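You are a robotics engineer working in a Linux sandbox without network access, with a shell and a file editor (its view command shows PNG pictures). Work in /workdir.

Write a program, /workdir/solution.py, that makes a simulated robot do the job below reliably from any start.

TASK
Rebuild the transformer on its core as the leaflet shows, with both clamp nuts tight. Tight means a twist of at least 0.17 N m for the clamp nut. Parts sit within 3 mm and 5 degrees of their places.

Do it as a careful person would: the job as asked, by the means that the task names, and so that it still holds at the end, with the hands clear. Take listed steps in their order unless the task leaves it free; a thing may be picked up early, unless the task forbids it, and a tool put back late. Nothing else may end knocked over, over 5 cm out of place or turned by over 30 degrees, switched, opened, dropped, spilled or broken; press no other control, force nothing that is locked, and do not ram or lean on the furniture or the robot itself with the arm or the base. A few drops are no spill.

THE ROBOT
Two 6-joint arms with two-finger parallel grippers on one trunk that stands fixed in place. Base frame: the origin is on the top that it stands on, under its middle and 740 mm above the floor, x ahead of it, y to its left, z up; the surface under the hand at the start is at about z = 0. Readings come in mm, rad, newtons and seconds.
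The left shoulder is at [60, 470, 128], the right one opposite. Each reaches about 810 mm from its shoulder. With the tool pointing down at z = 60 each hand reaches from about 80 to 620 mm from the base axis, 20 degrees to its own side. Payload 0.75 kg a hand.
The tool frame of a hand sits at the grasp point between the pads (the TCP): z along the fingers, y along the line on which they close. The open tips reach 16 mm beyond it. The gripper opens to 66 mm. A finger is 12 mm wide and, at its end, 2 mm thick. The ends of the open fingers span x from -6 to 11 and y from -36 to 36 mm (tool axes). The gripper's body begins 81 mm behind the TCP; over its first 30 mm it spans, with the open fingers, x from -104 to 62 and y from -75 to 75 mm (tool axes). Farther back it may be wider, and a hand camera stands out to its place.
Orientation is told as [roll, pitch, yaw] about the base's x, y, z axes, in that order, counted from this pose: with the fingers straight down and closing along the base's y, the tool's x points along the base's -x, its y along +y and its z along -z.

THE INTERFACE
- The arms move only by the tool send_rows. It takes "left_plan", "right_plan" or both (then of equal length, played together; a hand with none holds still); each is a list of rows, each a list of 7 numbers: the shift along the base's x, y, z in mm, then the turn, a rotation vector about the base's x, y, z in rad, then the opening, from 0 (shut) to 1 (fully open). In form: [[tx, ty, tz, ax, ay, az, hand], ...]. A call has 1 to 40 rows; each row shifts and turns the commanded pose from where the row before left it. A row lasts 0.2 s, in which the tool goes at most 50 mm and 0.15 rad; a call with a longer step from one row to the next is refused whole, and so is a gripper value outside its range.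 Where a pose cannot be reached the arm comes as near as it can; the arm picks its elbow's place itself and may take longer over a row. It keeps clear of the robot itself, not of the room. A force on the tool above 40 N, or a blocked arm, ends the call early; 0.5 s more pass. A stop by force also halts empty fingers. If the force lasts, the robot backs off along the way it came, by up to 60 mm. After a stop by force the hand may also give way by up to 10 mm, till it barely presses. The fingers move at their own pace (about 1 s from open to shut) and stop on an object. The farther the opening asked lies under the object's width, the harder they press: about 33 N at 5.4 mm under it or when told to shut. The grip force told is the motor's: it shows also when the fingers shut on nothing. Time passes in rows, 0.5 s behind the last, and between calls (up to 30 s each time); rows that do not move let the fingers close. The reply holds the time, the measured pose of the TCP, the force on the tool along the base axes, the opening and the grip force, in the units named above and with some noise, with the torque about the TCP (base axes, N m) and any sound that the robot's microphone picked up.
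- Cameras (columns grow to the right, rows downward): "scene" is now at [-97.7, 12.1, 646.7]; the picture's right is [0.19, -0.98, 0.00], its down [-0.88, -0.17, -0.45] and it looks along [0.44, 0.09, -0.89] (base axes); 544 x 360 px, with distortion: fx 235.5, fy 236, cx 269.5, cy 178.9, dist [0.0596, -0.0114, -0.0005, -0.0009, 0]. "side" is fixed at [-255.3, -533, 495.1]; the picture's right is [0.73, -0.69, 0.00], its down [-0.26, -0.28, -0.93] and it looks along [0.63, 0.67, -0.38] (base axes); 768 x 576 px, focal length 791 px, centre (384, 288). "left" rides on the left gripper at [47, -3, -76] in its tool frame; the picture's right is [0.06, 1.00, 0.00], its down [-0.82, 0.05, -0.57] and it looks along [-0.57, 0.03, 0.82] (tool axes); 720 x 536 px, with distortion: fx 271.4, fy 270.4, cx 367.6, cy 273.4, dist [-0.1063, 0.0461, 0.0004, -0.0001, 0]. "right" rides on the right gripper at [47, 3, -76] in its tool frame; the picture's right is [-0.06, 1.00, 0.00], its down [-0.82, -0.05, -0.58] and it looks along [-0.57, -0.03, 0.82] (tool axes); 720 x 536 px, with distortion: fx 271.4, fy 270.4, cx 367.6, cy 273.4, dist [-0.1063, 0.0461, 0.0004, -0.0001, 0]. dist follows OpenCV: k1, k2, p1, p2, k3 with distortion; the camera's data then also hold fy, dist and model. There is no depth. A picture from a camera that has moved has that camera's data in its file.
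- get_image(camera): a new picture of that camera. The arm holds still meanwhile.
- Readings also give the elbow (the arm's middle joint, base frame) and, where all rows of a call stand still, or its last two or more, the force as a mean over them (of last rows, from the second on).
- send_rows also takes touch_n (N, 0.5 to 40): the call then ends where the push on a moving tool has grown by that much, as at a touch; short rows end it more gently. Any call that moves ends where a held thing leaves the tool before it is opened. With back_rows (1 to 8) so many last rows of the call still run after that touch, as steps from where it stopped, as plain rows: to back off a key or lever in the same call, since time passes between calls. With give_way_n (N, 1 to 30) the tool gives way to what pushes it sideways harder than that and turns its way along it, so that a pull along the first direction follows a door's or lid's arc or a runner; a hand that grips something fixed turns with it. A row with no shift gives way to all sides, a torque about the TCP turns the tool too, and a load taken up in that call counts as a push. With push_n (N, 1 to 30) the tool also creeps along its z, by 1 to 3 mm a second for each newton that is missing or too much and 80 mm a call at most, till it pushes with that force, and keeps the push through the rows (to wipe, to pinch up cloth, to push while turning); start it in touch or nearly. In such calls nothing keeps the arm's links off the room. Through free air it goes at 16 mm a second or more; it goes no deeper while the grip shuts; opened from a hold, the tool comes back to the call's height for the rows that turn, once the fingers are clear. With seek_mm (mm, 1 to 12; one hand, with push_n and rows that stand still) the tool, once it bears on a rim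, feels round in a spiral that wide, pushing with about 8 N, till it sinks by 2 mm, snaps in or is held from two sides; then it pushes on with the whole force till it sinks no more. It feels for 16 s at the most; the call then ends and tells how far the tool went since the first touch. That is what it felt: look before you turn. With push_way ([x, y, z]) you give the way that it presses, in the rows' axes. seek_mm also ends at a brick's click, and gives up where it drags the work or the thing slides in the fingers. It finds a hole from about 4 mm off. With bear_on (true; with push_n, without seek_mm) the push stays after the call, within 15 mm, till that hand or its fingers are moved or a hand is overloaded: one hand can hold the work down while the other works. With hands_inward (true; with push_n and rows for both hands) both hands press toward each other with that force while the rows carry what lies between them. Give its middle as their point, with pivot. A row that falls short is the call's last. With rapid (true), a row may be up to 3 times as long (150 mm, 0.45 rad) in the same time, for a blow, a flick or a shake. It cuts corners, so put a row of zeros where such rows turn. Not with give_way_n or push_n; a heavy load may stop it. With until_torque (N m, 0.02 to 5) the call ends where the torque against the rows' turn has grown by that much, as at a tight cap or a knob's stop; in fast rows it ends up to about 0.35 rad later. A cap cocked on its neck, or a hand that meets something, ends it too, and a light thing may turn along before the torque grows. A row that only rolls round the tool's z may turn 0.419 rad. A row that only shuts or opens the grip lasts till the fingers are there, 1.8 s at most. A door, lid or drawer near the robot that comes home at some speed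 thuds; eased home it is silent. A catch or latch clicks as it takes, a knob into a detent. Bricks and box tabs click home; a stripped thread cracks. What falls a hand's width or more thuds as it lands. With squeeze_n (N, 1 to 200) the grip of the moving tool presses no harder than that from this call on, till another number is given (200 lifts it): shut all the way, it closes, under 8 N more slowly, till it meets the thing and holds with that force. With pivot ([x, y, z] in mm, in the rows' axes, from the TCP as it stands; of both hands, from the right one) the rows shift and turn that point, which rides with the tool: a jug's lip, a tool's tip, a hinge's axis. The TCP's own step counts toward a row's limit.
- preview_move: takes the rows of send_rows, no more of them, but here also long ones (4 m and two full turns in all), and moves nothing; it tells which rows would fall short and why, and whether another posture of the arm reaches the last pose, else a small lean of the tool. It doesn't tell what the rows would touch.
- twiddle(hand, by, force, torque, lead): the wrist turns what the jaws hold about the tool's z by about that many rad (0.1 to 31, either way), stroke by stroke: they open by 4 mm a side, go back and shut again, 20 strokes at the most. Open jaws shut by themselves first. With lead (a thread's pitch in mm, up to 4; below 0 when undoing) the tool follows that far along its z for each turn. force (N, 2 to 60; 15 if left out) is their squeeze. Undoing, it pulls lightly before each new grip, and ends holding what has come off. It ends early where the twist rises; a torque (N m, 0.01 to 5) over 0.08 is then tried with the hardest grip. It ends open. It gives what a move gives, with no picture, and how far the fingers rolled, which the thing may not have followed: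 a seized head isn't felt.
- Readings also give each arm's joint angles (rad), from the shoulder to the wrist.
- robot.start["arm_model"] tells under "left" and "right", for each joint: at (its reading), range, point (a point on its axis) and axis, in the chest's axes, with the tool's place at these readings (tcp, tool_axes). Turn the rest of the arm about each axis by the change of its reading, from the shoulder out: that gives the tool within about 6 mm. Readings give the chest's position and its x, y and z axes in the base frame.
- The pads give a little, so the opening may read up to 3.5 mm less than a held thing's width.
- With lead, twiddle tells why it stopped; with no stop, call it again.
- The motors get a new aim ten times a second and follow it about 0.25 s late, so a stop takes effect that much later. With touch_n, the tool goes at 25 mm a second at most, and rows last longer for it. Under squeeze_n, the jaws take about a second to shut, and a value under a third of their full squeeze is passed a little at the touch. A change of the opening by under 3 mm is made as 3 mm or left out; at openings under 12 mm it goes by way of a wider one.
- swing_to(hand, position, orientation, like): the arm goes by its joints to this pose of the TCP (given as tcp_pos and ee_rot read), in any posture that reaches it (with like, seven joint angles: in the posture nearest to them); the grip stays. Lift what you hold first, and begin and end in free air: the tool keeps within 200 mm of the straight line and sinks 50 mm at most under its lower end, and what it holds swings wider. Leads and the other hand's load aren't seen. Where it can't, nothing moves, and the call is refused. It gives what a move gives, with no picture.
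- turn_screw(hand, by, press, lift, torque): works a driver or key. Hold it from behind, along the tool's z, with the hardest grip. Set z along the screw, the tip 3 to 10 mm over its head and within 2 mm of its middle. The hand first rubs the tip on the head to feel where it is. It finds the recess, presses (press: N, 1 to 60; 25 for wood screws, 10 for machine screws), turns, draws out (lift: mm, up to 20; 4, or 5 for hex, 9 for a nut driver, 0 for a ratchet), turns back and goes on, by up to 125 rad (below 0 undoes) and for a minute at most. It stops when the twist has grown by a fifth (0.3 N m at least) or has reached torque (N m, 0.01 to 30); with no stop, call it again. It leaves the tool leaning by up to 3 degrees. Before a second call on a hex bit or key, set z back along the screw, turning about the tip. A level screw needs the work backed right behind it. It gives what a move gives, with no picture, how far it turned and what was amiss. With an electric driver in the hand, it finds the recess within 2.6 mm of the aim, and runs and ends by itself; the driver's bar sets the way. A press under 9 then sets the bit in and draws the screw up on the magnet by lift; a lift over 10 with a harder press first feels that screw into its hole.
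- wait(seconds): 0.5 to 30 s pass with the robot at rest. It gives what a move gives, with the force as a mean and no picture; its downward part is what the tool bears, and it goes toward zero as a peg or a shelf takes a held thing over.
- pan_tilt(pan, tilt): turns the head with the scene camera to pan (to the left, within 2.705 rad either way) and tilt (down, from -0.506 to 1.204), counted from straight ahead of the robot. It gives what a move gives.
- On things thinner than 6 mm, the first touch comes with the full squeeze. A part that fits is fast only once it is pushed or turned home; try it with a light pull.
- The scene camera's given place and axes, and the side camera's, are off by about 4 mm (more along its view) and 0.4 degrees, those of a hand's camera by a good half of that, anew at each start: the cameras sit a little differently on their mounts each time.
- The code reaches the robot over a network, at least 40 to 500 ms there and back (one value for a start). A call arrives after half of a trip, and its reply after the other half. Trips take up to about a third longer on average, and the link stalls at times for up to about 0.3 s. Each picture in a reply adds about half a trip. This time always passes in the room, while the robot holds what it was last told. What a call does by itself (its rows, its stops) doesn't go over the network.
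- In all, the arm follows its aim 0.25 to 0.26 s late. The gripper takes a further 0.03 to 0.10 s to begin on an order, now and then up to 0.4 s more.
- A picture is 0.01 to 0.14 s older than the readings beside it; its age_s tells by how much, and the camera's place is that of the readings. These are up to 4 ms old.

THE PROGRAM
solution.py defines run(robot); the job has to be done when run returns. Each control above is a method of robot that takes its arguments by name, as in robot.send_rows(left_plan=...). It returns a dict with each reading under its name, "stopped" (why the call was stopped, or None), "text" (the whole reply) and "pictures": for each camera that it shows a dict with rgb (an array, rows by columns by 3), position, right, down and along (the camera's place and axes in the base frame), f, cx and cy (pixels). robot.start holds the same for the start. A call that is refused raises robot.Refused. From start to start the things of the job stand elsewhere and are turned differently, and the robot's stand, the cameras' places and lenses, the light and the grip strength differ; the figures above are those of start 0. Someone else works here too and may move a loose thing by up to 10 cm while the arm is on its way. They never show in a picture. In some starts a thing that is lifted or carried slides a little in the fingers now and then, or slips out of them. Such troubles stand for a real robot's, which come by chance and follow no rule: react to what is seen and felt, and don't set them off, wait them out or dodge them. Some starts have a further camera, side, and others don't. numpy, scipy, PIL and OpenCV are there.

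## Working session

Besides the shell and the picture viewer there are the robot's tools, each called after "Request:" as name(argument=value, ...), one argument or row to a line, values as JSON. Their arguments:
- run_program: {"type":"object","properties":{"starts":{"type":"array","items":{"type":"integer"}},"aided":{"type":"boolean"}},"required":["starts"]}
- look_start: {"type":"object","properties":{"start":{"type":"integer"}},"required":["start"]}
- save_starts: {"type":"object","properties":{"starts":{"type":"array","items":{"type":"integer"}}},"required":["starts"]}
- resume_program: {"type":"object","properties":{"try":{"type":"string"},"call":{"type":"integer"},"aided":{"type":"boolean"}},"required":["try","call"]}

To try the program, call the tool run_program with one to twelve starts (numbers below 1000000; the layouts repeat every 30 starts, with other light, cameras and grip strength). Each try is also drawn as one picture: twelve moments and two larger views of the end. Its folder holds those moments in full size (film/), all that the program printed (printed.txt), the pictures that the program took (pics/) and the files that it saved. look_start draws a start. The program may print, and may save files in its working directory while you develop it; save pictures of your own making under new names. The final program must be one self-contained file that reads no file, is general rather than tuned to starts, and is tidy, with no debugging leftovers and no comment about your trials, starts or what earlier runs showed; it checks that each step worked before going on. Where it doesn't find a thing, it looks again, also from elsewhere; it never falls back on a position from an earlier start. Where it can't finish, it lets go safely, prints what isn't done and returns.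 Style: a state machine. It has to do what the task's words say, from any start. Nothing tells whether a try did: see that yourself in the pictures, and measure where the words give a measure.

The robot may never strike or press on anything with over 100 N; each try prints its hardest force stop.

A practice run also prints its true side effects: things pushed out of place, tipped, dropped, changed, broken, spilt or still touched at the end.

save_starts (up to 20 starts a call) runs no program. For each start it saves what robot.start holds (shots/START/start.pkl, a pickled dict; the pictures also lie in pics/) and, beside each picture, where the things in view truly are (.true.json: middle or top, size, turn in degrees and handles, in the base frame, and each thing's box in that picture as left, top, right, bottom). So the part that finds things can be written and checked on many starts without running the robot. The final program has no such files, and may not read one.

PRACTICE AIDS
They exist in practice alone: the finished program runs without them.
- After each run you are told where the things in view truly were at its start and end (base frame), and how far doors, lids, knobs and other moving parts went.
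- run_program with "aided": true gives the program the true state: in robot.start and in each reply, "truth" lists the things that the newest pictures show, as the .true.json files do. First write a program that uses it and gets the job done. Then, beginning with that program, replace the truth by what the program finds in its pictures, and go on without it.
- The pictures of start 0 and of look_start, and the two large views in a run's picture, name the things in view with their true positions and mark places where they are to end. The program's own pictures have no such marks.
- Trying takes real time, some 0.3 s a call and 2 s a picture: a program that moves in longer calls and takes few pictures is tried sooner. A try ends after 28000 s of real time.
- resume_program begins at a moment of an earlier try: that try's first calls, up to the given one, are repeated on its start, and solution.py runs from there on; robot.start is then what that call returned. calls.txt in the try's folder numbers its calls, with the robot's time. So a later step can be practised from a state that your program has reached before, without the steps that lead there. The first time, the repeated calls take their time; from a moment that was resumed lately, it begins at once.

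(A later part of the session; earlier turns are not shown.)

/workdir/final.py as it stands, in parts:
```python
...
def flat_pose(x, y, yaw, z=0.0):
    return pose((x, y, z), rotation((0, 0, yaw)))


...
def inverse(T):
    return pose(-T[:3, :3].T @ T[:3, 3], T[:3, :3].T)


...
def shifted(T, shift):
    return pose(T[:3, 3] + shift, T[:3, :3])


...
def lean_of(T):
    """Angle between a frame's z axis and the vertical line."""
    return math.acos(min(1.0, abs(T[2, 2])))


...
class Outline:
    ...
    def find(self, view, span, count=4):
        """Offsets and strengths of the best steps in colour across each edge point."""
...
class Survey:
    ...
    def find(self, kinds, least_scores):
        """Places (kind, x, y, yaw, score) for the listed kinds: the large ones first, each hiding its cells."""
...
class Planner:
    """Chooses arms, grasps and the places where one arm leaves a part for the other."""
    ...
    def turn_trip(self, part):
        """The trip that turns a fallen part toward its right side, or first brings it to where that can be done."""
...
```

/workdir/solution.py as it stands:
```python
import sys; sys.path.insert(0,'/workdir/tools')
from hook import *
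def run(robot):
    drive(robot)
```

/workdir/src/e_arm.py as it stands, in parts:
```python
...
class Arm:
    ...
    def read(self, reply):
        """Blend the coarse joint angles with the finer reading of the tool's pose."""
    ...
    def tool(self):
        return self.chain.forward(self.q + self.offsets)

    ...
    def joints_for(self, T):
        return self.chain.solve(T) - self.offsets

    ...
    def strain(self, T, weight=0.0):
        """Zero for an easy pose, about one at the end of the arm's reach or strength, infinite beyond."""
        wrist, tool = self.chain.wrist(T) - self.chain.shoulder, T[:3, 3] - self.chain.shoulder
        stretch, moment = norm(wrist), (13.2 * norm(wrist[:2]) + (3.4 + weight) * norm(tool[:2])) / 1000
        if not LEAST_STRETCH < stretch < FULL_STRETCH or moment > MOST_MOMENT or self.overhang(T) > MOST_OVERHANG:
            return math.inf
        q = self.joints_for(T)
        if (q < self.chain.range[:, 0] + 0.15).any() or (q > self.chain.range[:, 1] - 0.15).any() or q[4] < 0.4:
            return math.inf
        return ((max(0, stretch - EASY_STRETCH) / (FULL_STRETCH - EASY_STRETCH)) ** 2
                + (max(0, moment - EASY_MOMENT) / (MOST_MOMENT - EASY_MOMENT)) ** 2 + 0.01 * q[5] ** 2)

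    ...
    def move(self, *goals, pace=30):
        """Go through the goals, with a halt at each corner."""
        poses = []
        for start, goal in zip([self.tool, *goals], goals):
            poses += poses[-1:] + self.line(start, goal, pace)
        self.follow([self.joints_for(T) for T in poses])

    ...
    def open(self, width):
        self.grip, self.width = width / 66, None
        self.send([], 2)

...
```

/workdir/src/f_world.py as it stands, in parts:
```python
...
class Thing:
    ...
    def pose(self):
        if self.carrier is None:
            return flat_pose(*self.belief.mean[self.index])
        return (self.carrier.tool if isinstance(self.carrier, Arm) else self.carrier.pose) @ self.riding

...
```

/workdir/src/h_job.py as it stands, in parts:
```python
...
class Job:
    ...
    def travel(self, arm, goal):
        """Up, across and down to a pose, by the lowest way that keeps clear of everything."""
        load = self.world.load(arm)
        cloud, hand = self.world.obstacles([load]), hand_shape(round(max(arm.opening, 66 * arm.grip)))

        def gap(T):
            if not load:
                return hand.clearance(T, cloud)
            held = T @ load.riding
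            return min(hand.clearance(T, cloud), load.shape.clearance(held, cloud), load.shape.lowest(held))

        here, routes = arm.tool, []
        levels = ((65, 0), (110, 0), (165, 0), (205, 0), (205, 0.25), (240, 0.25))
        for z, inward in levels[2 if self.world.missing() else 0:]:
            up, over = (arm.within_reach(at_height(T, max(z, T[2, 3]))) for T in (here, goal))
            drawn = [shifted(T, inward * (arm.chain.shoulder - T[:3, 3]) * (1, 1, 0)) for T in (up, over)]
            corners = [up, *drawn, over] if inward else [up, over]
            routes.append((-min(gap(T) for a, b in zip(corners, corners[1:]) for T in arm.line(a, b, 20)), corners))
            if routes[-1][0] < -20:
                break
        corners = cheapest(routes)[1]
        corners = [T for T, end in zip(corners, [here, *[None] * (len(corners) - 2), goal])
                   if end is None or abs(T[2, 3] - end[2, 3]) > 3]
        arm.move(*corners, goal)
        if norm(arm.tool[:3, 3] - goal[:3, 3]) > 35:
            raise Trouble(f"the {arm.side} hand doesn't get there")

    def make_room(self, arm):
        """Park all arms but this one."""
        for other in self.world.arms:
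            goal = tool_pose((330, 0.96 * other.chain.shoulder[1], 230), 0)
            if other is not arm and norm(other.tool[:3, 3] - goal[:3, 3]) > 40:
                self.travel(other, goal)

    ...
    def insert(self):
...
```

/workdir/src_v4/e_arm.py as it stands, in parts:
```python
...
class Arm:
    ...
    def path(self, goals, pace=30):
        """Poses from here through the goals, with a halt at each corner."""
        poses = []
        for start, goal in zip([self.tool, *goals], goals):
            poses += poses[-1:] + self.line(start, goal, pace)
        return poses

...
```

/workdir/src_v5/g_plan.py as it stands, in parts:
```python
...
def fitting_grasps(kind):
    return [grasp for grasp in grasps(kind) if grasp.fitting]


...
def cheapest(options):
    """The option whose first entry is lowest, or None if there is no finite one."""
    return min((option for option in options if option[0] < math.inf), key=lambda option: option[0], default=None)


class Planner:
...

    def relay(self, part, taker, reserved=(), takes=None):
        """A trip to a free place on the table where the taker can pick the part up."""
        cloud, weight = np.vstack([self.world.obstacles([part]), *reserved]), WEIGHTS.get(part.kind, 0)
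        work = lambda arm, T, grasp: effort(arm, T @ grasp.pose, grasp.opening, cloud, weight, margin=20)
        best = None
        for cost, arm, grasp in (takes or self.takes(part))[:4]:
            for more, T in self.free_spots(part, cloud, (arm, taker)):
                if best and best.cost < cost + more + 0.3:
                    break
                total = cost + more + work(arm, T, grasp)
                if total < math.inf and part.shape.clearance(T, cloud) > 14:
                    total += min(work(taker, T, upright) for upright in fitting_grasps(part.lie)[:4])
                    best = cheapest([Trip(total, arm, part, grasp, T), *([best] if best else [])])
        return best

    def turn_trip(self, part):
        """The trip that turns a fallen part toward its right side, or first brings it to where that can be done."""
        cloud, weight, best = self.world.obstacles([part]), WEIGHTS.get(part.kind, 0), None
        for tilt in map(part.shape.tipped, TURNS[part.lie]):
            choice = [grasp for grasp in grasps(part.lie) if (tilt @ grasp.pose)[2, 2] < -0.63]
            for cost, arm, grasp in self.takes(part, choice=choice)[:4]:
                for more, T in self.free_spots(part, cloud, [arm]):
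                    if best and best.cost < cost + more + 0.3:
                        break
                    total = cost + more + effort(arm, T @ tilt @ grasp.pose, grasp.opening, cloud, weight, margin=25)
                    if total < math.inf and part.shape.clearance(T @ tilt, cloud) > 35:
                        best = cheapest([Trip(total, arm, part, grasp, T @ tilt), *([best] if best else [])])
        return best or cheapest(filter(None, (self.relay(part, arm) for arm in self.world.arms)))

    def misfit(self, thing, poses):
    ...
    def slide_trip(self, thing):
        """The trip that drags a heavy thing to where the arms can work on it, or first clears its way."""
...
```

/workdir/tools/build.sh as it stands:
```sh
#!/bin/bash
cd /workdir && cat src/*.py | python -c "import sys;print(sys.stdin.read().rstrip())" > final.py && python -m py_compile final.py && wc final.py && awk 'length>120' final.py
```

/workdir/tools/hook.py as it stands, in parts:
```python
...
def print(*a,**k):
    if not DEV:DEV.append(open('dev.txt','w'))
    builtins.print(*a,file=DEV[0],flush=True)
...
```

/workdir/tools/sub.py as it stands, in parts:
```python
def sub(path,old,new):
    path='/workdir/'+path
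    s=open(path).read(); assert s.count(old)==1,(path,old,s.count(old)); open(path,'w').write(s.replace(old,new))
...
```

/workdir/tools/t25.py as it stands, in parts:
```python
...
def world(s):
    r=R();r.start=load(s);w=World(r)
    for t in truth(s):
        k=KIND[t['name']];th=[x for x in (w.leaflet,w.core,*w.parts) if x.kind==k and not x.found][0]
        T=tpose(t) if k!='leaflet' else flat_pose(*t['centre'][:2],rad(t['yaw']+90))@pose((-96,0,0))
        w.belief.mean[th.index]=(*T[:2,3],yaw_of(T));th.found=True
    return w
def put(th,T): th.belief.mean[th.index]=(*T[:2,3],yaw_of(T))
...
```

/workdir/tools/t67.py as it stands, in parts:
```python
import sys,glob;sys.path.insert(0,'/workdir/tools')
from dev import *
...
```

```bash
cd /workdir && sed -i 's/goal\[:3, 3\]) > 35:/goal[:3, 3]) > 50:/' src/h_job.py && cat tools/t25.py | head -40
```

```text
from lib import *
import time
np.set_printoptions(suppress=True,linewidth=200,precision=2)
class R: pass
World.sight_fingers=lambda *a:None
def world(s):
    r=R();r.start=load(s);w=World(r)
    for t in truth(s):
        k=KIND[t['name']];th=[x for x in (w.leaflet,w.core,*w.parts) if x.kind==k and not x.found][0]
        T=tpose(t) if k!='leaflet' else flat_pose(*t['centre'][:2],rad(t['yaw']+90))@pose((-96,0,0))
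        w.belief.mean[th.index]=(*T[:2,3],yaw_of(T));th.found=True
    return w
def put(th,T): th.belief.mean[th.index]=(*T[:2,3],yaw_of(T))
if __name__=='__main__':
  for s in map(int,sys.argv[1:]) if sys.argv[1:] else range(30):
    w=world(s);P=Planner(w);o=[];t0=time.time()
    d=lambda t:'%s%s%s'%(t.arm.side[0].upper(),'' if lean_of(t.grasp.pose)<.01 else '/%d'%round(np.degrees(lean_of(t.grasp.pose))),'w' if abs(t.grasp.pose[:2,3]).max()>13 else '')
    while P.misfit(w.core,[w.core.pose])[0]>MOST_MISFIT:
        t=P.slide_trip(w.core)
        if not t:o.append('NO CORE TRIP');break
        o.append('[%s %s %s %.1f]'%(t.thing.kind,d(t),(difference(t.target,t.thing.pose)*[1,1,1,1,1,57])[[0,1,5]].round().astype(int),t.cost));put(t.thing,t.target)
    for seat in SEATS:
        for k in range(3):
            t=P.next_trip(seat)
            if not t:o.append('NONE '+seat.kind);break
            if t.seat:
                t.thing.carrier=w.core;t.thing.seat=seat;t.thing.riding=flat_pose(seat.x,0,0,seat.z);o.append('%s%s %.1f |'%(seat.kind[:2],d(t),t.cost));break
            o.append('(%s%s>%d,%d)'%('SLIDE '*t.sliding,d(t),*t.target[:2,3]));put(t.thing,t.target)
    print(s,'%.0fs'%(time.time()-t0),' '.join(o))
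```

```bash
cd /workdir && cat > tools/t68.py <<'EOF'
"""Offline: turn trips of fallen parts, played on a kinematic arm; reports joint jumps and range violations."""
from t25 import *
BAD=[]
def follow(a,path):
    P=np.array([a.q,*path]);r=a.chain.range
    over=np.maximum(P-r[:,1],r[:,0]-P).max(0);jump=abs(np.diff(P,axis=0)).max(0)
    if over.max()>0 or jump.max()>0.9:BAD.append('over%s jump%s'%(np.flatnonzero(over>0),jump.round(1)))
    a.q=path[-1]
Arm.follow=follow
rng=np.random.default_rng(0)
for s in map(int,sys.argv[1:]):
    w=world(s);j=Job.__new__(Job);j.world=w;P=j.planner=Planner(w);o=[]
    j.make_room(None)
    for p in w.parts[2:]:
        for lie in TURNS:
            if lie.startswith(p.kind):
                T0=p.pose;p.lie=lie;put(p,flat_pose(*T0[:2,3],rng.uniform(-3,3)));r=lie[:2]+lie[-4:]+':'
                for k in range(3):
                    t=P.turn_trip(p)
                    if not t:r+=' NONE';break
                    a=t.arm;BAD.clear()
                    try:
                        j.make_room(a);a.grip=t.grasp.opening/66;G=p.pose@t.grasp.pose
                        j.travel(a,shifted(G,60*UP));a.move(G);p.carrier,p.riding=a,inverse(t.grasp.pose)
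                        E=t.target@t.grasp.pose;j.travel(a,shifted(E,30*UP));a.move(E);p.carrier=None;put(p,t.target)
                        a.move(a.tool@pose((0,0,-30)));a.move(shifted(a.tool,35*UP));j.make_room(None)
                    except Trouble as e:BAD.append(str(e));p.carrier=None
                    turn=t.target[2,2]<.9
                    r+=' %s%d%s'%(a.side[0],np.degrees(lean_of(t.grasp.pose)),'' if turn else 'RELAY')+(str(BAD) if BAD else '')
                    if turn:break
                o.append(r);p.lie=p.kind;put(p,T0)
    print(s,' | '.join(o),flush=True)
EOF
(timeout 550 python tools/t68.py 0 2 4 6 8 10 12 14 > /tmp/a.txt 2>&1 &) ; timeout 550 python tools/t68.py 1 3 5 7 9 11 13 15; sleep 5; cat /tmp/a.txt
```

```text
1 yoedge: l0 | cledge: l24 | shedge: r0 | shedge: r0 | nudown: r46 | nuedge: r46 | nudown: l46 | nuedge: r46
3 yoedge: NONE | cledge: l11 | shedge: r0 | shedge: r0 | nudown: r0RELAY r46 | nuedge: r0RELAY r0RELAY r0RELAY | nudown: l46 | nuedge: l46
5 yoedge: l0 | cledge: l0 | shedge: r0 | shedge: r0 | nudown: r46 | nuedge: l46 | nudown: r46 | nuedge: r0RELAY r46
7 yoedge: r0 | cledge: l0 | shedge: l0 | shedge: r0 | nudown: r46 | nuedge: r11RELAY r46 | nudown: r46 | nuedge: NONE
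9 yoedge: r0 | cledge: r0 | shedge: l0 | shedge: r0 | nudown: l46 | nuedge: l0RELAY l46 | nudown: r46 | nuedge: r0RELAY r46
11 yoedge: l0 | cledge: r0 | shedge: r0 | shedge: l0 | nudown: l46 | nuedge: r46 | nudown: r46 | nuedge: r0RELAY r46
13 yoedge: r0['over[5] jump[0.  0.1 0.  0.2 0.  0.2]', 'over[5] jump[0.1 0.  0.  0.1 0.1 0.1]'] | cledge: l0 | shedge: r0 | shedge: r0 | nudown: l46 | nuedge: l46 | nudown: r46 | nuedge: r0RELAY r46
15 yoedge: l0 | cledge: l0 | shedge: l0 | shedge: r0 | nudown: l46 | nuedge: l46 | nudown: r46 | nuedge: r46
0 yoedge: l0 | cledge: l0 | shedge: l0 | shedge: r0 | nudown: r46 | nuedge: r46 | nudown: r46 | nuedge: r46
2 yoedge: l0 | cledge: l11 | shedge: r0 | shedge: r0 | nudown: r46 | nuedge: r0RELAY r46 | nudown: l46 | nuedge: l0RELAY l46
4 yoedge: l0 | cledge: l0 | shedge: r0['over[5] jump[0.  0.1 0.1 0.1 0.1 6.2]'] | shedge: r0 | nudown: r46 | nuedge: r0RELAY r46 | nudown: l46 | nuedge: l46
6 yoedge: r0['over[5] jump[0.  0.1 0.  0.1 0.1 0.1]'] | cledge: r0 | shedge: r0 | shedge: r0 | nudown: r46 | nuedge: r46 | nudown: l46 | nuedge: l0RELAY l46
8 yoedge: l0 | cledge: l24 | shedge: l0 | shedge: r0 | nudown: r46 | nuedge: r46 | nudown: r46 | nuedge: r0RELAY r46
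10 yoedge: l0 | cledge: l0 | shedge: r0 | shedge: r0 | nudown: l46 | nuedge: l46 | nudown: r46['over[] jump[0.  0.1 0.  1.  0.1 0.8]'] | nuedge: r46
12 yoedge: r0 | cledge: l0 | shedge: r0 | shedge: r0 | nudown: l46 | nuedge: l0RELAY l46 | nudown: r46 | nuedge: r24RELAY r0RELAY r0RELAY
14 yoedge: l0 | cledge: l0 | shedge: l0 | shedge: r0 | nudown: r46 | nuedge: l46 | nudown: r46 | nuedge: r46
```

```bash
cd /workdir && cat > /tmp/e5.py <<'EOF'
import sys;sys.path.insert(0,'/workdir/tools')
from sub import *
A='src/e_arm.py'
sub(A,"""        q = self.joints_for(T)
        if (q < self.chain.range[:, 0] + 0.15).any() or (q > self.chain.range[:, 1] - 0.15).any() or q[4] < 0.4:
""","""        q, spare = self.joints_for(T), np.array([0.15] * 5 + [0.15 + 0.5 * lean_of(T)])
        if (q < self.chain.range[:, 0] + spare).any() or (q > self.chain.range[:, 1] - spare).any() or q[4] < 0.4:
""")
G='src/g_plan.py'
sub(G,"""    def relay(self, part, taker, reserved=(), takes=None):""","""    def relay(self, part, taker, reserved=(), takes=None, retakes=None):""")
sub(G,"""                    total += min(work(taker, T, upright) for upright in fitting_grasps(part.lie)[:4])
""","""                    total += min(work(taker, T, retake) for retake in (retakes or fitting_grasps(part.lie))[:4])
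""")
sub(G,"""        return best or cheapest(filter(None, (self.relay(part, arm) for arm in self.world.arms)))
""","""        relays = (self.relay(part, arm, retakes=choice) for arm in self.world.arms)
        return best or cheapest(filter(None, relays)) or self.slide_trip(part)
""")
EOF
python /tmp/e5.py; (timeout 550 python tools/t68.py 0 2 4 6 8 10 12 14 > /tmp/a.txt 2>&1 &) ; timeout 550 python tools/t68.py 1 3 5 7 9 11 13 15; sleep 15; cat /tmp/a.txt
```

```text
1 yoedge: l0 | cledge: l24 | shedge: r0 | shedge: r0 | nudown: r46 | nuedge: r46 | nudown: l46 | nuedge: r46
3 yoedge: l36RELAY r0 | cledge: l11 | shedge: r0 | shedge: r0 | nudown: r0RELAY r46 | nuedge: r0RELAY l46 | nudown: l46 | nuedge: l46
5 yoedge: l0 | cledge: l0 | shedge: r0 | shedge: r0 | nudown: r46 | nuedge: l46 | nudown: r46 | nuedge: r0RELAY r46
7 yoedge: r0 | cledge: l0 | shedge: l0 | shedge: r0 | nudown: r46 | nuedge: r11RELAY l46 | nudown: r46 | nuedge: NONE
9 yoedge: r0 | cledge: r0 | shedge: l0 | shedge: r0 | nudown: l46 | nuedge: l0RELAY l46 | nudown: r46 | nuedge: r0RELAY r46
11 yoedge: l0 | cledge: r0 | shedge: r0 | shedge: l0 | nudown: l46 | nuedge: r46 | nudown: r46 | nuedge: r0RELAY r46
13 yoedge: r0 | cledge: l0 | shedge: r0 | shedge: r0 | nudown: l46 | nuedge: l46 | nudown: r46 | nuedge: r0RELAY r46
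15 yoedge: l0 | cledge: l0 | shedge: l0 | shedge: r0 | nudown: l46 | nuedge: l46 | nudown: r46 | nuedge: r46
0 yoedge: l0 | cledge: l0 | shedge: l0 | shedge: r0 | nudown: r46 | nuedge: r46 | nudown: r46 | nuedge: r46
2 yoedge: l0 | cledge: l11 | shedge: r0 | shedge: r0 | nudown: r46 | nuedge: r0RELAY r46 | nudown: l46 | nuedge: l0RELAY l46
4 yoedge: l0 | cledge: l0 | shedge: r0['over[5] jump[0.  0.1 0.1 0.1 0.1 6.2]'] | shedge: r0 | nudown: r46 | nuedge: r0RELAY r46 | nudown: l46 | nuedge: l46
6 yoedge: r0 | cledge: r0 | shedge: r0 | shedge: r0 | nudown: r46 | nuedge: r46 | nudown: l46 | nuedge: l0RELAY l46
8 yoedge: l0 | cledge: l24 | shedge: l0 | shedge: r0 | nudown: r46 | nuedge: r46 | nudown: r46 | nuedge: r0RELAY r46
10 yoedge: l0 | cledge: l0 | shedge: r0 | shedge: r0 | nudown: l46 | nuedge: l46 | nudown: r46['over[] jump[0.  0.1 0.  1.  0.1 0.8]'] | nuedge: r46
12 yoedge: r0 | cledge: l0 | shedge: r0 | shedge: r0 | nudown: l46 | nuedge: l0RELAY l46 | nudown: r46 | nuedge: r24RELAY r46
14 yoedge: l0 | cledge: l0 | shedge: l0 | shedge: r0 | nudown: r46 | nuedge: l46 | nudown: r46 | nuedge: r46
```

```bash
cd /workdir && (timeout 570 python tools/t25.py $(seq 0 2 29) > /tmp/a.txt 2>&1 &) ; timeout 570 python tools/t25.py $(seq 1 2 29) > /tmp/b.txt; sleep 10; cat /tmp/a.txt /tmp/b.txt | sort -n | cut -c1-250
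```

```text
0 2s [core R/12 [-24  24   0] 0.9] baL 0.0 | shL 0.0 | shR 1.4 | taL 0.0 | yoL 0.0 | clL 0.5 | (R>210,0) nuL 0.0 | nuR 0.0 |
1 2s baL 0.0 | (R>170,-20) shL 0.0 | (R>170,-20) shL 0.0 | (R>150,-20) taL 0.0 | yoL 0.0 | (L/24>390,100) clL 0.0 | (R>170,-20) nuL 0.0 | (R>170,-20) nuL 0.0 |
2 1s baL 0.0 | shR 0.1 | shR 0.1 | taR 0.1 | yoL 0.0 | (L/12>410,120) clL 0.3 | nuL 0.0 | nuR 0.9 |
3 26s baL 0.0 | shR 1.7 | shR 0.3 | taR 0.8 | (R/36>390,-100) (SLIDE R/46>450,104) yoL 0.1 | clR 1.8 | nuL 1.1 | nuL 0.0 |
4 3s [core L [  0 -32   0] 0.6] baL 0.0 | (R>250,0) shL 0.0 | (R/12>250,0) shL 0.0 | (R>250,0) taL 0.0 | yoL 0.0 | clL 0.0 | nuL 0.0 | (R>230,0) nuL 0.0 |
5 2s [core L [-32  24   0] 1.1] baL 0.0 | shR 2.6 | (R>130,20) shL 0.0 | (R>150,-20) taL 0.0 | yoL 0.0 | clL 0.2 | nuR 0.3 | nuL 0.0 |
6 2s [core L [ 96 -56 -23] 7.0] baL 0.0 | (R>170,40) shL 0.0 | (L/12>130,60) shL 0.0 | (R>130,40) taL 0.0 | yoL 0.1 | (R>230,0) clL 0.0 | nuL 0.0 | nuL 0.9 |
7 3s [core L [-32  -8   0] 1.4] baL 0.0 | shL 0.2 | (R>250,-20) shL 0.0 | taL 0.8 | (R>250,-20) yoL 0.0 | clL 0.0 | nuR 0.7 | (R/24>230,0) nuL 0.0 |
8 3s baL 0.0 | shL 0.0 | (R>170,20) shL 0.3 | (R>170,-20) taL 0.0 | yoL 0.0 | (L/12>450,200) clL 0.1 | (R>230,0) nuL 0.0 | nuR 0.7 |
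9 3s [core L/12 [-32  32 -23] 2.4] baL 0.1 | shL 0.1 | (R>170,20) shL 0.1 | (R>170,20) taL 0.1 | yoL 0.4 | clL 1.0 | nuL 0.4 | (R>230,0) nuL 0.2 |
10 2s baL 0.1 | (R>190,-40) shL 0.1 | (R>190,-40) shL 0.1 | (R>190,-40) taL 0.1 | yoL 0.1 | clL 0.1 | nuL 0.0 | (R>150,-20) nuL 0.0 |
11 3s baL 0.0 | shL 0.0 | shR 0.3 | taR 0.0 | yoL 0.0 | clL 0.1 | nuR 0.0 | (R>110,-60) nuL 0.0 |
12 3s [core L [-48   0 -11] 2.6] baL 0.1 | (R>130,20) shL 0.0 | (R>130,20) shL 0.9 | (R>150,40) taL 0.1 | yoL 0.1 | clL 0.5 | nuL 0.2 | (R/12>450,-160) nuR 0.6 |
13 2s [core L [ 16 -32   0] 0.6] baL 0.0 | shL 0.0 | (R>150,20) shL 0.0 | (R>150,20) taL 0.0 | (R>170,-20) yoL 0.0 | clL 0.1 | nuL 0.0 | (R>170,-20) nuL 0.0 |
14 1s baL 0.0 | shL 0.0 | shR 1.5 | (R>210,40) taL 0.0 | yoL 0.0 | clL 0.1 | nuL 0.0 | nuR 0.6 |
15 3s (L>130,20) baR 0.0 | shR 0.0 | (L>130,20) shR 0.0 | taR 0.8 | (L>130,20) yoR 0.0 | (L>130,40) clR 0.0 | nuR 0.0 | (L/12>130,20) nuR 0.0 |
16 1s (L>150,20) baR 0.0 | shR 0.0 | shR 0.0 | (R/12w>370,-140) taR 0.0 | (L>150,20) yoR 0.0 | clR 0.4 | nuR 0.0 | nuR 0.1 |
17 3s baL 0.3 | (R>110,-60) shL 0.0 | shR 2.3 | (R>110,-60) taL 0.3 | (R>110,-60) yoL 0.7 | clL 1.0 | nuL 0.0 | (L/24>230,0) nuR 0.3 |
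18 1s [core L [-32  -8   0] 0.5] baL 0.0 | (R>250,40) shL 0.0 | shR 2.3 | (R>250,40) taL 0.0 | yoL 0.0 | clL 0.1 | nuL 0.0 | nuR 0.3 |
19 2s baL 0.1 | (R>130,-40) shL 0.1 | (R>130,-40) shL 0.0 | (R/24>150,-40) taL 0.1 | yoL 0.0 | clL 0.0 | nuL 0.0 | (R>130,-40) nuL 0.0 |
20 2s baL 0.0 | shL 0.1 | shL 0.5 | taR 1.5 | (L/12>350,280) yoL 0.1 | (L/12>390,100) clL 0.1 | nuL 0.0 | nuL 0.0 |
21 2s baL 2.9 | shR 0.3 | shR 0.1 | taR 0.0 | yoR 0.0 | (L/12>130,20) clR 0.1 | nuL 0.0 | nuR 0.0 |
22 1s baL 0.1 | shL 0.0 | shR 0.5 | (R>130,-40) taL 0.1 | yoL 0.0 | (R/12>130,-40) clL 0.0 | nuL 0.0 | nuR 0.0 |
23 1s baL 0.0 | shR 0.0 | shR 0.0 | taR 0.0 | yoL 0.0 | clL 0.2 | nuR 0.0 | nuL 0.0 |
24 1s baL 0.0 | (R>110,80) shL 0.0 | (R>110,80) shL 0.0 | (R>110,80) taL 0.0 | yoL 0.0 | (R>190,0) clL 0.0 | nuL 0.0 | nuL 0.0 |
25 6s (L/12w>510,260) baL 0.0 | shL 0.4 | shR 0.0 | taR 0.1 | yoL 0.0 | clL 1.3 | (R>130,40) nuL 0.0 | (R/12>410,-120) nuR 0.0 |
26 1s (L>150,20) baR 0.0 | shR 0.0 | (L>210,0) shR 0.0 | taR 0.0 | (L>230,0) yoR 0.0 | (L>230,0) clR 0.0 | nuR 0.0 | (L>230,0) nuR 0.0 |
27 1s (L>130,-60) baR 0.1 | shR 0.8 | (L/12>130,-60) shR 0.0 | taR 0.1 | yoR 0.2 | (L>170,20) clR 0.4 | nuL 0.0 | nuR 0.0 |
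28 2s [core L [-16  32   0] 0.7] baL 0.2 | shL 0.0 | (R>150,-20) shL 0.0 | (R>150,-20) taL 0.0 | yoL 0.0 | clL 0.0 | nuL 0.0 | (R>230,0) nuL 0.4 |
29 6s [core L/12 [-80  32  23] 4.8] baL 0.0 | shL 0.4 | shL 1.0 | (R>150,-20) taL 0.1 | yoL 0.1 | clL 0.0 | nuR 1.4 | (R>170,-20) nuL 0.4 |
```

```bash
cd /workdir && python - <<'EOF'
import glob,re
for f in sorted(glob.glob('runs/0*_start*/dev.txt')):
    L=open(f).read().split('\n')
    for i,l in enumerate(L):
        if 'slipped out' in l and 'TIGHTEN' not in l:
            t=[x for x in L[:i] if x.startswith('== TAKE')]
            if not t: continue
            n=[x for x in L[i:] if x.startswith('== TAKE')][:1]
            up=[x for x in L[i:i+4] if 'move' in x][:1]
            g=lambda x:re.sub(r"array|np\.|'| +(?=[\]\[])","",x[x.find('('):])[:58]
            print(f[5:-8],l[3:12],g(t[-1]),'| hand at',up[0][9:25] if up else '','| next',g(n[0]) if n else '')
EOF
```

```text
027_start0 CARRY: th (left, yoke, ([363., 213.]), lean 0, seat, 0.0) | hand at [362 218 190] er | next (left, yoke, ([368., 210.]), lean 0, seat, 0.0)
029_start12 CARRY: th (left, shunt, ([129.,  20.]), lean 0, seat, 0.0) | hand at [282  60 190] er | next (left, shunt, ([222.,  58.]), lean 0, seat, 0.0)
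033_start19 CARRY: th (left, bare winding, , ([269., 285.]), lean 0, seat, 0.1) | hand at [266 273 190] er | next (left, bare winding, , ([268., 288.]), lean 0, seat, 0.1)
033_start19 SET_DOWN: (right, taped winding, , ([465., -27.]), lean 24, ([150.,  | hand at [402 -20 190] er | next (right, taped winding, , ([464., -27.]), lean 24, ([150., 
033_start22 CARRY: th (left, yoke, , ([157., 201.]), lean 0, seat, 0.0) | hand at [157 206 190] er | next (left, yoke, , ([159., 203.]), lean 0, seat, 0.0)
033_start6 CARRY: th (left, taped winding, , ([130.,  41.]), lean 0, seat, 0.0) | hand at [133  39 190] er | next (left, taped winding, , ([133.,  37.]), lean 0, seat, 0.0)
041_start5 SET_DOWN: (right, shunt, , ([ 352., -306.]), lean 0, ([130.,  20.]), | hand at [ 313 -166  190] | next (right, shunt, , ([ 326., -201.]), lean 0, ([130.,  20.]),
041_start5 CARRY: th (left, nut, , ([219.,  62.]), lean 0, seat, 0.0) | hand at [218  64 190] er | next (left, nut, , ([213.,  64.]), lean 0, seat, 0.0)
042_start43 CARRY: th (left, nut, , ([333., 122.]), lean 0, seat, 0.1) | hand at [330 124 190] er | next (left, nut upside down, , ([322., 167.]), lean 46, ([370.,
042_start43 CARRY: th (left, nut, , ([230.,  -2.]), lean 0, seat, 0.0) | hand at [231  -5 190] er | next (right, nut upside down, , ([197., -41.]), lean 46, ([186.
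042_start45 SET_DOWN: (left, bare winding, , ([348., 267.]), lean 0, ([130.,  20 | hand at [329 231 190] er | next (left, bare winding, , ([347., 264.]), lean 0, ([130.,  20
042_start5 CARRY: th (right, shunt, , ([ 351., -305.]), lean 0, seat, 2.6) | hand at [ 346 -305  190] | next (right, shunt, , ([ 346., -307.]), lean 0, seat, 2.5)
042_start5 CARRY: th (left, taped winding, , ([149., -20.]), lean 0, seat, 0.1) | hand at [173 -13 190] er | next (left, taped winding, , ([153., -23.]), lean 0, seat, 0.1)
042_start50 CARRY: th (left, shunt, , ([332.,  13.]), lean 0, seat, 0.1) | hand at [303  20 190] er | next (right, shunt on edge, , ([310.,  32.]), lean 12, ([ 395.,
```

```bash
cd /workdir && tools/build.sh && cp final.py solution.py && cp solution.py /workdir/final_v1.py && python -c "import solution"
```

```text
 1967 11810 96513 final.py
```

Request:
run_program(
  starts=[52,53,54,55,56,57,58,59,60,61,62,63],
)

```text
start 52: the program ran to its end; ended at 1284 s after 880 calls; force stops 0; side effects: none; picture: runs/043_start52/film.png
truly, at the start (base frame, mm): transformer core middle [313.0, 40.0, 53.0], turned -120.0 degrees; bare winding middle [362.0, 355.0, 10.0], turned -96.0 degrees; taped winding middle [285.0, -241.0, 10.0], turned 89.0 degrees; iron yoke middle [148.0, 201.0, 8.0], turned 105.0 degrees; clamp bar middle [427.0, -37.0, 5.0], turned 91.0 degrees; small iron shunt middle [335.0, -145.0, 5.0], turned 154.0 degrees; small iron shunt middle [187.0, -38.0, 5.0], turned 169.0 degrees; clamp nut middle [166.0, 47.0, 7.0], turned 104.0 degrees; clamp nut middle [157.0, -152.0, 7.0], turned -140.0 degrees; leaflet middle [569.0, 50.0, 133.0], turned -91.0 degrees
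truly, at the end (base frame, mm): transformer core middle [311.0, 42.0, 53.0], turned -118.0 degrees; bare winding middle [311.0, 43.0, 33.0], turned -118.0 degrees; taped winding middle [311.0, 43.0, 61.0], turned -118.0 degrees; iron yoke middle [311.0, 42.0, 79.0], turned 62.0 degrees; clamp bar middle [311.0, 43.0, 92.0], turned 62.0 degrees; small iron shunt middle [323.0, 63.0, 47.0], turned 62.0 degrees; small iron shunt middle [300.0, 20.0, 47.0], turned 62.0 degrees; clamp nut middle [279.0, -18.0, 104.0], turned -2.0 degrees; clamp nut middle [343.0, 102.0, 104.0], turned 156.0 degrees
TIGHTEN: the fingers don't get hold of the nut
Done: all parts are seated and both nuts are tight.

start 53: the program ran to its end; ended at 1036 s after 665 calls; force stops 0; side effects: none; picture: runs/043_start53/film.png
truly, at the start (base frame, mm): transformer core middle [264.0, -16.0, 53.0], turned 104.0 degrees; bare winding middle [302.0, 304.0, 10.0], turned -35.0 degrees; taped winding middle [390.0, -182.0, 10.0], turned -149.0 degrees; iron yoke middle [331.0, 158.0, 8.0], turned -136.0 degrees; clamp bar middle [421.0, 69.0, 5.0], turned -81.0 degrees; small iron shunt middle [420.0, -94.0, 5.0], turned 91.0 degrees; small iron shunt middle [304.0, -286.0, 5.0], turned -113.0 degrees; clamp nut middle [523.0, 214.0, 7.0], turned 136.0 degrees; clamp nut middle [283.0, -188.0, 7.0], turned -140.0 degrees; leaflet middle [625.0, -62.0, 133.0], turned -91.0 degrees
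truly, at the end (base frame, mm): transformer core middle [262.0, -16.0, 53.0], turned 103.0 degrees; bare winding middle [262.0, -17.0, 33.0], turned -77.0 degrees; taped winding middle [262.0, -16.0, 61.0], turned -77.0 degrees; iron yoke middle [262.0, -17.0, 79.0], turned -77.0 degrees; clamp bar middle [263.0, -17.0, 92.0], turned -77.0 degrees; small iron shunt middle [256.0, 7.0, 47.0], turned 103.0 degrees; small iron shunt middle [267.0, -40.0, 47.0], turned -77.0 degrees; clamp nut middle [247.0, 50.0, 104.0], turned -69.0 degrees; clamp nut middle [277.0, -83.0, 104.0], turned -147.0 degrees
Done: all parts are seated and both nuts are tight.

start 54: the program ran to its end; ended at 1055 s after 734 calls; force stops 0; side effects: none; picture: runs/043_start54/film.png
truly, at the start (base frame, mm): transformer core middle [371.0, 177.0, 53.0], turned 97.0 degrees; bare winding middle [156.0, 232.0, 10.0], turned 14.0 degrees; taped winding middle [306.0, -142.0, 10.0], turned -87.0 degrees; iron yoke middle [189.0, -8.0, 8.0], turned -1.0 degrees; clamp bar middle [418.0, -112.0, 5.0], turned -104.0 degrees; small iron shunt middle [371.0, -329.0, 5.0], turned 177.0 degrees; small iron shunt middle [239.0, -155.0, 5.0], turned 171.0 degrees; clamp nut middle [282.0, -24.0, 7.0], turned 175.0 degrees; clamp nut middle [381.0, 24.0, 7.0], turned 141.0 degrees; leaflet middle [606.0, -78.0, 133.0], turned -94.0 degrees
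truly, at the end (base frame, mm): transformer core middle [357.0, 177.0, 53.0], turned 93.0 degrees; bare winding middle [356.0, 178.0, 33.0], turned -87.0 degrees; taped winding middle [357.0, 177.0, 61.0], turned 93.0 degrees; iron yoke middle [356.0, 177.0, 79.0], turned -87.0 degrees; clamp bar middle [356.0, 177.0, 92.0], turned -87.0 degrees; small iron shunt middle [356.0, 201.0, 47.0], turned 93.0 degrees; small iron shunt middle [357.0, 153.0, 47.0], turned 92.0 degrees; clamp nut middle [360.0, 110.0, 104.0], turned 154.0 degrees; clamp nut middle [353.0, 245.0, 104.0], turned 10.0 degrees
Done: all parts are seated and both nuts are tight.

start 55: the program ran to its end; ended at 1321 s after 746 calls; force stops 0; side effects: none; picture: runs/043_start55/film.png
truly, at the start (base frame, mm): transformer core middle [250.0, 31.0, 53.0], turned -113.0 degrees; bare winding middle [590.0, 187.0, 10.0], turned -108.0 degrees; taped winding middle [437.0, -196.0, 10.0], turned 166.0 degrees; iron yoke middle [327.0, 224.0, 8.0], turned -110.0 degrees; clamp bar middle [472.0, 66.0, 5.0], turned 104.0 degrees; small iron shunt middle [200.0, -117.0, 5.0], turned -53.0 degrees; small iron shunt middle [388.0, 2.0, 5.0], turned 153.0 degrees; clamp nut middle [421.0, -116.0, 7.0], turned 54.0 degrees; clamp nut middle [481.0, -51.0, 7.0], turned 139.0 degrees; leaflet middle [652.0, -86.0, 133.0], turned -96.0 degrees
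truly, at the end (base frame, mm): transformer core middle [248.0, 33.0, 53.0], turned -110.0 degrees; bare winding middle [248.0, 32.0, 33.0], turned 70.0 degrees; taped winding middle [248.0, 33.0, 61.0], turned -110.0 degrees; iron yoke middle [248.0, 33.0, 79.0], turned -110.0 degrees; clamp bar middle [248.0, 33.0, 92.0], turned 70.0 degrees; small iron shunt middle [240.0, 11.0, 47.0], turned -111.0 degrees; small iron shunt middle [257.0, 55.0, 47.0], turned 69.0 degrees; clamp nut middle [224.0, -31.0, 104.0], turned 47.0 degrees; clamp nut middle [271.0, 97.0, 104.0], turned -50.0 degrees
TAKE: the bare winding isn't where it was
CARRY: the part slipped out of the fingers
Done: all parts are seated and both nuts are tight.

start 56: the program ran to its end; ended at 1437 s after 828 calls; force stops 0; side effects: none; picture: runs/043_start56/film.png
truly, at the start (base frame, mm): transformer core middle [301.0, -206.0, 53.0], turned 74.0 degrees; bare winding middle [347.0, 109.0, 10.0], turned -39.0 degrees; taped winding middle [348.0, -9.0, 10.0], turned 171.0 degrees; iron yoke middle [320.0, 237.0, 8.0], turned 149.0 degrees; clamp bar middle [487.0, 107.0, 5.0], turned 81.0 degrees; small iron shunt middle [255.0, 15.0, 5.0], turned -22.0 degrees; small iron shunt middle [239.0, 106.0, 5.0], turned -126.0 degrees; clamp nut middle [412.0, 225.0, 7.0], turned 97.0 degrees; clamp nut middle [397.0, -78.0, 7.0], turned -101.0 degrees; leaflet middle [651.0, -2.0, 133.0], turned -89.0 degrees
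truly, at the end (base frame, mm): transformer core middle [295.0, -206.0, 53.0], turned 77.0 degrees; bare winding middle [294.0, -207.0, 33.0], turned -103.0 degrees; taped winding middle [295.0, -206.0, 61.0], turned -103.0 degrees; iron yoke middle [295.0, -206.0, 79.0], turned 77.0 degrees; clamp bar middle [295.0, -207.0, 92.0], turned 77.0 degrees; small iron shunt middle [289.0, -229.0, 47.0], turned -103.0 degrees; small iron shunt middle [300.0, -183.0, 47.0], turned -103.0 degrees; clamp nut middle [310.0, -140.0, 104.0], turned 149.0 degrees; clamp nut middle [280.0, -272.0, 104.0], turned -146.0 degrees
TAKE: the shunt isn't where it was
SET_DOWN: the part slipped out of the fingers
SET_DOWN: the part slipped out of the fingers
CARRY: the part slipped out of the fingers
Done: all parts are seated and both nuts are tight.

start 57: the program ran to its end; ended at 994 s after 681 calls; force stops 0; side effects: none; picture: runs/043_start57/film.png
truly, at the start (base frame, mm): transformer core middle [351.0, -26.0, 53.0], turned -87.0 degrees; bare winding middle [470.0, 102.0, 10.0], turned 68.0 degrees; taped winding middle [489.0, -146.0, 10.0], turned 140.0 degrees; iron yoke middle [201.0, 51.0, 8.0], turned 63.0 degrees; clamp bar middle [270.0, 270.0, 5.0], turned -123.0 degrees; small iron shunt middle [266.0, -146.0, 5.0], turned 168.0 degrees; small iron shunt middle [469.0, 15.0, 5.0], turned 149.0 degrees; clamp nut middle [452.0, 277.0, 7.0], turned -161.0 degrees; clamp nut middle [346.0, -293.0, 7.0], turned -65.0 degrees; leaflet middle [667.0, 9.0, 133.0], turned -89.0 degrees
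truly, at the end (base frame, mm): transformer core middle [343.0, -29.0, 53.0], turned -92.0 degrees; bare winding middle [343.0, -29.0, 33.0], turned 89.0 degrees; taped winding middle [343.0, -29.0, 61.0], turned -92.0 degrees; iron yoke middle [342.0, -28.0, 79.0], turned 88.0 degrees; clamp bar middle [344.0, -29.0, 92.0], turned -92.0 degrees; small iron shunt middle [342.0, -52.0, 47.0], turned -92.0 degrees; small iron shunt middle [343.0, -4.0, 47.0], turned 88.0 degrees; clamp nut middle [345.0, 39.0, 104.0], turned 26.0 degrees; clamp nut middle [341.0, -97.0, 104.0], turned -99.0 degrees
CARRY: the part slipped out of the fingers
Done: all parts are seated and both nuts are tight.

start 58: the program ran to its end; ended at 1112 s after 780 calls; force stops 0; side effects: none; picture: runs/043_start58/film.png
truly, at the start (base frame, mm): transformer core middle [367.0, 69.0, 53.0], turned -81.0 degrees; bare winding middle [473.0, 91.0, 10.0], turned 99.0 degrees; taped winding middle [460.0, -190.0, 10.0], turned -126.0 degrees; iron yoke middle [301.0, 262.0, 8.0], turned -64.0 degrees; clamp bar middle [225.0, 110.0, 5.0], turned -80.0 degrees; small iron shunt middle [263.0, -37.0, 5.0], turned -46.0 degrees; small iron shunt middle [250.0, -130.0, 5.0], turned 148.0 degrees; clamp nut middle [380.0, 226.0, 7.0], turned 55.0 degrees; clamp nut middle [338.0, -80.0, 7.0], turned -2.0 degrees; leaflet middle [643.0, 69.0, 133.0], turned -95.0 degrees
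truly, at the end (base frame, mm): transformer core middle [337.0, 89.0, 53.0], turned -82.0 degrees; bare winding middle [337.0, 90.0, 33.0], turned 98.0 degrees; taped winding middle [337.0, 90.0, 61.0], turned 98.0 degrees; iron yoke middle [338.0, 89.0, 79.0], turned -82.0 degrees; clamp bar middle [338.0, 90.0, 92.0], turned -82.0 degrees; small iron shunt middle [341.0, 65.0, 47.0], turned -81.0 degrees; small iron shunt middle [334.0, 113.0, 47.0], turned -82.0 degrees; clamp nut middle [347.0, 22.0, 104.0], turned 97.0 degrees; clamp nut middle [328.0, 156.0, 104.0], turned -74.0 degrees
Done: all parts are seated and both nuts are tight.

start 59: the program ran to its end; ended at 1231 s after 750 calls; force stops 0; side effects: none; picture: runs/043_start59/film.png
truly, at the start (base frame, mm): transformer core middle [413.0, 17.0, 53.0], turned -11.0 degrees; bare winding middle [284.0, 289.0, 10.0], turned -179.0 degrees; taped winding middle [454.0, -191.0, 10.0], turned -178.0 degrees; iron yoke middle [352.0, 169.0, 8.0], turned 85.0 degrees; clamp bar middle [454.0, 179.0, 5.0], turned -72.0 degrees; small iron shunt middle [196.0, 18.0, 5.0], turned 68.0 degrees; small iron shunt middle [277.0, -57.0, 5.0], turned 25.0 degrees; clamp nut middle [438.0, -115.0, 7.0], turned -77.0 degrees; clamp nut middle [322.0, -178.0, 7.0], turned -42.0 degrees; leaflet middle [671.0, 75.0, 133.0], turned -90.0 degrees
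truly, at the end (base frame, mm): transformer core middle [362.0, 73.0, 53.0], turned 18.0 degrees; bare winding middle [362.0, 73.0, 33.0], turned -162.0 degrees; taped winding middle [362.0, 74.0, 61.0], turned -162.0 degrees; iron yoke middle [362.0, 73.0, 79.0], turned -161.0 degrees; clamp bar middle [361.0, 73.0, 92.0], turned 18.0 degrees; small iron shunt middle [385.0, 81.0, 47.0], turned -162.0 degrees; small iron shunt middle [339.0, 66.0, 47.0], turned -162.0 degrees; clamp nut middle [297.0, 52.0, 104.0], turned 174.0 degrees; clamp nut middle [426.0, 95.0, 104.0], turned -15.0 degrees
TAKE: the taped winding isn't where it was
Done: all parts are seated and both nuts are tight.

start 60: the program ran to its end; ended at 1232 s after 831 calls; force stops 0; side effects: none; picture: runs/043_start60/film.png
truly, at the start (base frame, mm): transformer core middle [378.0, 6.0, 53.0], turned -99.0 degrees; bare winding middle [185.0, 239.0, 10.0], turned -40.0 degrees; taped winding middle [203.0, 6.0, 10.0], turned 174.0 degrees; iron yoke middle [364.0, 213.0, 8.0], turned -132.0 degrees; clamp bar middle [468.0, 90.0, 5.0], turned -90.0 degrees; small iron shunt middle [260.0, 122.0, 5.0], turned 100.0 degrees; small iron shunt middle [440.0, -139.0, 5.0], turned -158.0 degrees; clamp nut middle [443.0, -211.0, 7.0], turned 48.0 degrees; clamp nut middle [257.0, -84.0, 7.0], turned -138.0 degrees; leaflet middle [665.0, 39.0, 133.0], turned -89.0 degrees
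truly, at the end (base frame, mm): transformer core middle [356.0, 23.0, 53.0], turned -98.0 degrees; bare winding middle [357.0, 23.0, 33.0], turned -98.0 degrees; taped winding middle [356.0, 24.0, 61.0], turned 82.0 degrees; iron yoke middle [357.0, 24.0, 79.0], turned 83.0 degrees; clamp bar middle [356.0, 24.0, 92.0], turned -97.0 degrees; small iron shunt middle [354.0, -1.0, 47.0], turned 82.0 degrees; small iron shunt middle [359.0, 47.0, 47.0], turned -98.0 degrees; clamp nut middle [365.0, 91.0, 104.0], turned 175.0 degrees; clamp nut middle [347.0, -44.0, 104.0], turned 106.0 degrees
TAKE: the shunt isn't where it was
TIGHTEN: the nut doesn't hold 0.145 N m
Done: all parts are seated and both nuts are tight.

start 61: the program ran to its end; ended at 1182 s after 741 calls; force stops 0; side effects: none; picture: runs/043_start61/film.png
truly, at the start (base frame, mm): transformer core middle [229.0, 151.0, 53.0], turned -100.0 degrees; bare winding middle [452.0, 261.0, 10.0], turned -57.0 degrees; taped winding middle [228.0, -154.0, 10.0], turned 176.0 degrees; iron yoke middle [361.0, 118.0, 8.0], turned 75.0 degrees; clamp bar middle [484.0, 21.0, 5.0], turned 116.0 degrees; small iron shunt middle [491.0, -163.0, 5.0], turned 134.0 degrees; small iron shunt middle [406.0, -157.0, 5.0], turned 158.0 degrees; clamp nut middle [400.0, -22.0, 7.0], turned -3.0 degrees; clamp nut middle [287.0, -83.0, 7.0], turned -119.0 degrees; leaflet middle [671.0, 47.0, 133.0], turned -90.0 degrees
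truly, at the end (base frame, mm): transformer core middle [225.0, 151.0, 53.0], turned -102.0 degrees; bare winding middle [226.0, 151.0, 33.0], turned -101.0 degrees; taped winding middle [225.0, 152.0, 61.0], turned 78.0 degrees; iron yoke middle [225.0, 151.0, 79.0], turned 78.0 degrees; clamp bar middle [225.0, 152.0, 92.0], turned -102.0 degrees; small iron shunt middle [230.0, 175.0, 47.0], turned -102.0 degrees; small iron shunt middle [220.0, 128.0, 47.0], turned -101.0 degrees; clamp nut middle [239.0, 218.0, 104.0], turned -61.0 degrees; clamp nut middle [212.0, 85.0, 104.0], turned -65.0 degrees; battery cell middle [363.0, -869.0, 39.0], turned -90.0 degrees
Done: all parts are seated and both nuts are tight.

start 62: the program ran to its end; ended at 998 s after 670 calls; force stops 0; side effects: none; picture: runs/043_start62/film.png
truly, at the start (base frame, mm): transformer core middle [299.0, 0.0, 53.0], turned -21.0 degrees; bare winding middle [289.0, 270.0, 10.0], turned 89.0 degrees; taped winding middle [325.0, -157.0, 10.0], turned 153.0 degrees; iron yoke middle [413.0, 276.0, 8.0], turned 43.0 degrees; clamp bar middle [464.0, 48.0, 5.0], turned -84.0 degrees; small iron shunt middle [317.0, -267.0, 5.0], turned -66.0 degrees; small iron shunt middle [514.0, -195.0, 5.0], turned -131.0 degrees; clamp nut middle [335.0, 198.0, 7.0], turned -46.0 degrees; clamp nut middle [233.0, -109.0, 7.0], turned -4.0 degrees; leaflet middle [654.0, 57.0, 133.0], turned -88.0 degrees
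truly, at the end (base frame, mm): transformer core middle [299.0, 1.0, 53.0], turned -22.0 degrees; bare winding middle [299.0, 1.0, 33.0], turned 158.0 degrees; taped winding middle [299.0, 1.0, 61.0], turned 158.0 degrees; iron yoke middle [298.0, 0.0, 79.0], turned -22.0 degrees; clamp bar middle [299.0, 0.0, 92.0], turned 158.0 degrees; small iron shunt middle [277.0, 9.0, 47.0], turned 158.0 degrees; small iron shunt middle [322.0, -8.0, 47.0], turned 158.0 degrees; clamp nut middle [236.0, 26.0, 104.0], turned 166.0 degrees; clamp nut middle [362.0, -25.0, 104.0], turned -57.0 degrees
TAKE: the nut isn't where it was
Done: all parts are seated and both nuts are tight.

start 63: the program ran to its end; ended at 1135 s after 673 calls; force stops 0; side effects: none; picture: runs/043_start63/film.png
truly, at the start (base frame, mm): transformer core middle [301.0, 23.0, 53.0], turned -178.0 degrees; bare winding middle [376.0, 168.0, 10.0], turned -32.0 degrees; taped winding middle [389.0, -149.0, 10.0], turned -169.0 degrees; iron yoke middle [530.0, 16.0, 8.0], turned 82.0 degrees; clamp bar middle [444.0, 21.0, 5.0], turned -94.0 degrees; small iron shunt middle [259.0, -252.0, 5.0], turned 104.0 degrees; small iron shunt middle [483.0, -103.0, 5.0], turned 54.0 degrees; clamp nut middle [227.0, 102.0, 7.0], turned -104.0 degrees; clamp nut middle [152.0, 16.0, 7.0], turned -13.0 degrees; leaflet middle [676.0, 102.0, 133.0], turned -88.0 degrees
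truly, at the end (base frame, mm): transformer core middle [303.0, 31.0, 53.0], turned -173.0 degrees; bare winding middle [302.0, 31.0, 33.0], turned 7.0 degrees; taped winding middle [303.0, 30.0, 61.0], turned -173.0 degrees; iron yoke middle [303.0, 30.0, 79.0], turned -172.0 degrees; clamp bar middle [303.0, 30.0, 92.0], turned -172.0 degrees; small iron shunt middle [280.0, 27.0, 47.0], turned 6.0 degrees; small iron shunt middle [328.0, 34.0, 47.0], turned 8.0 degrees; clamp nut middle [236.0, 22.0, 104.0], turned -129.0 degrees; clamp nut middle [370.0, 40.0, 104.0], turned 1.0 degrees
TAKE: the taped winding isn't where it was
Done: all parts are seated and both nuts are tight.
```

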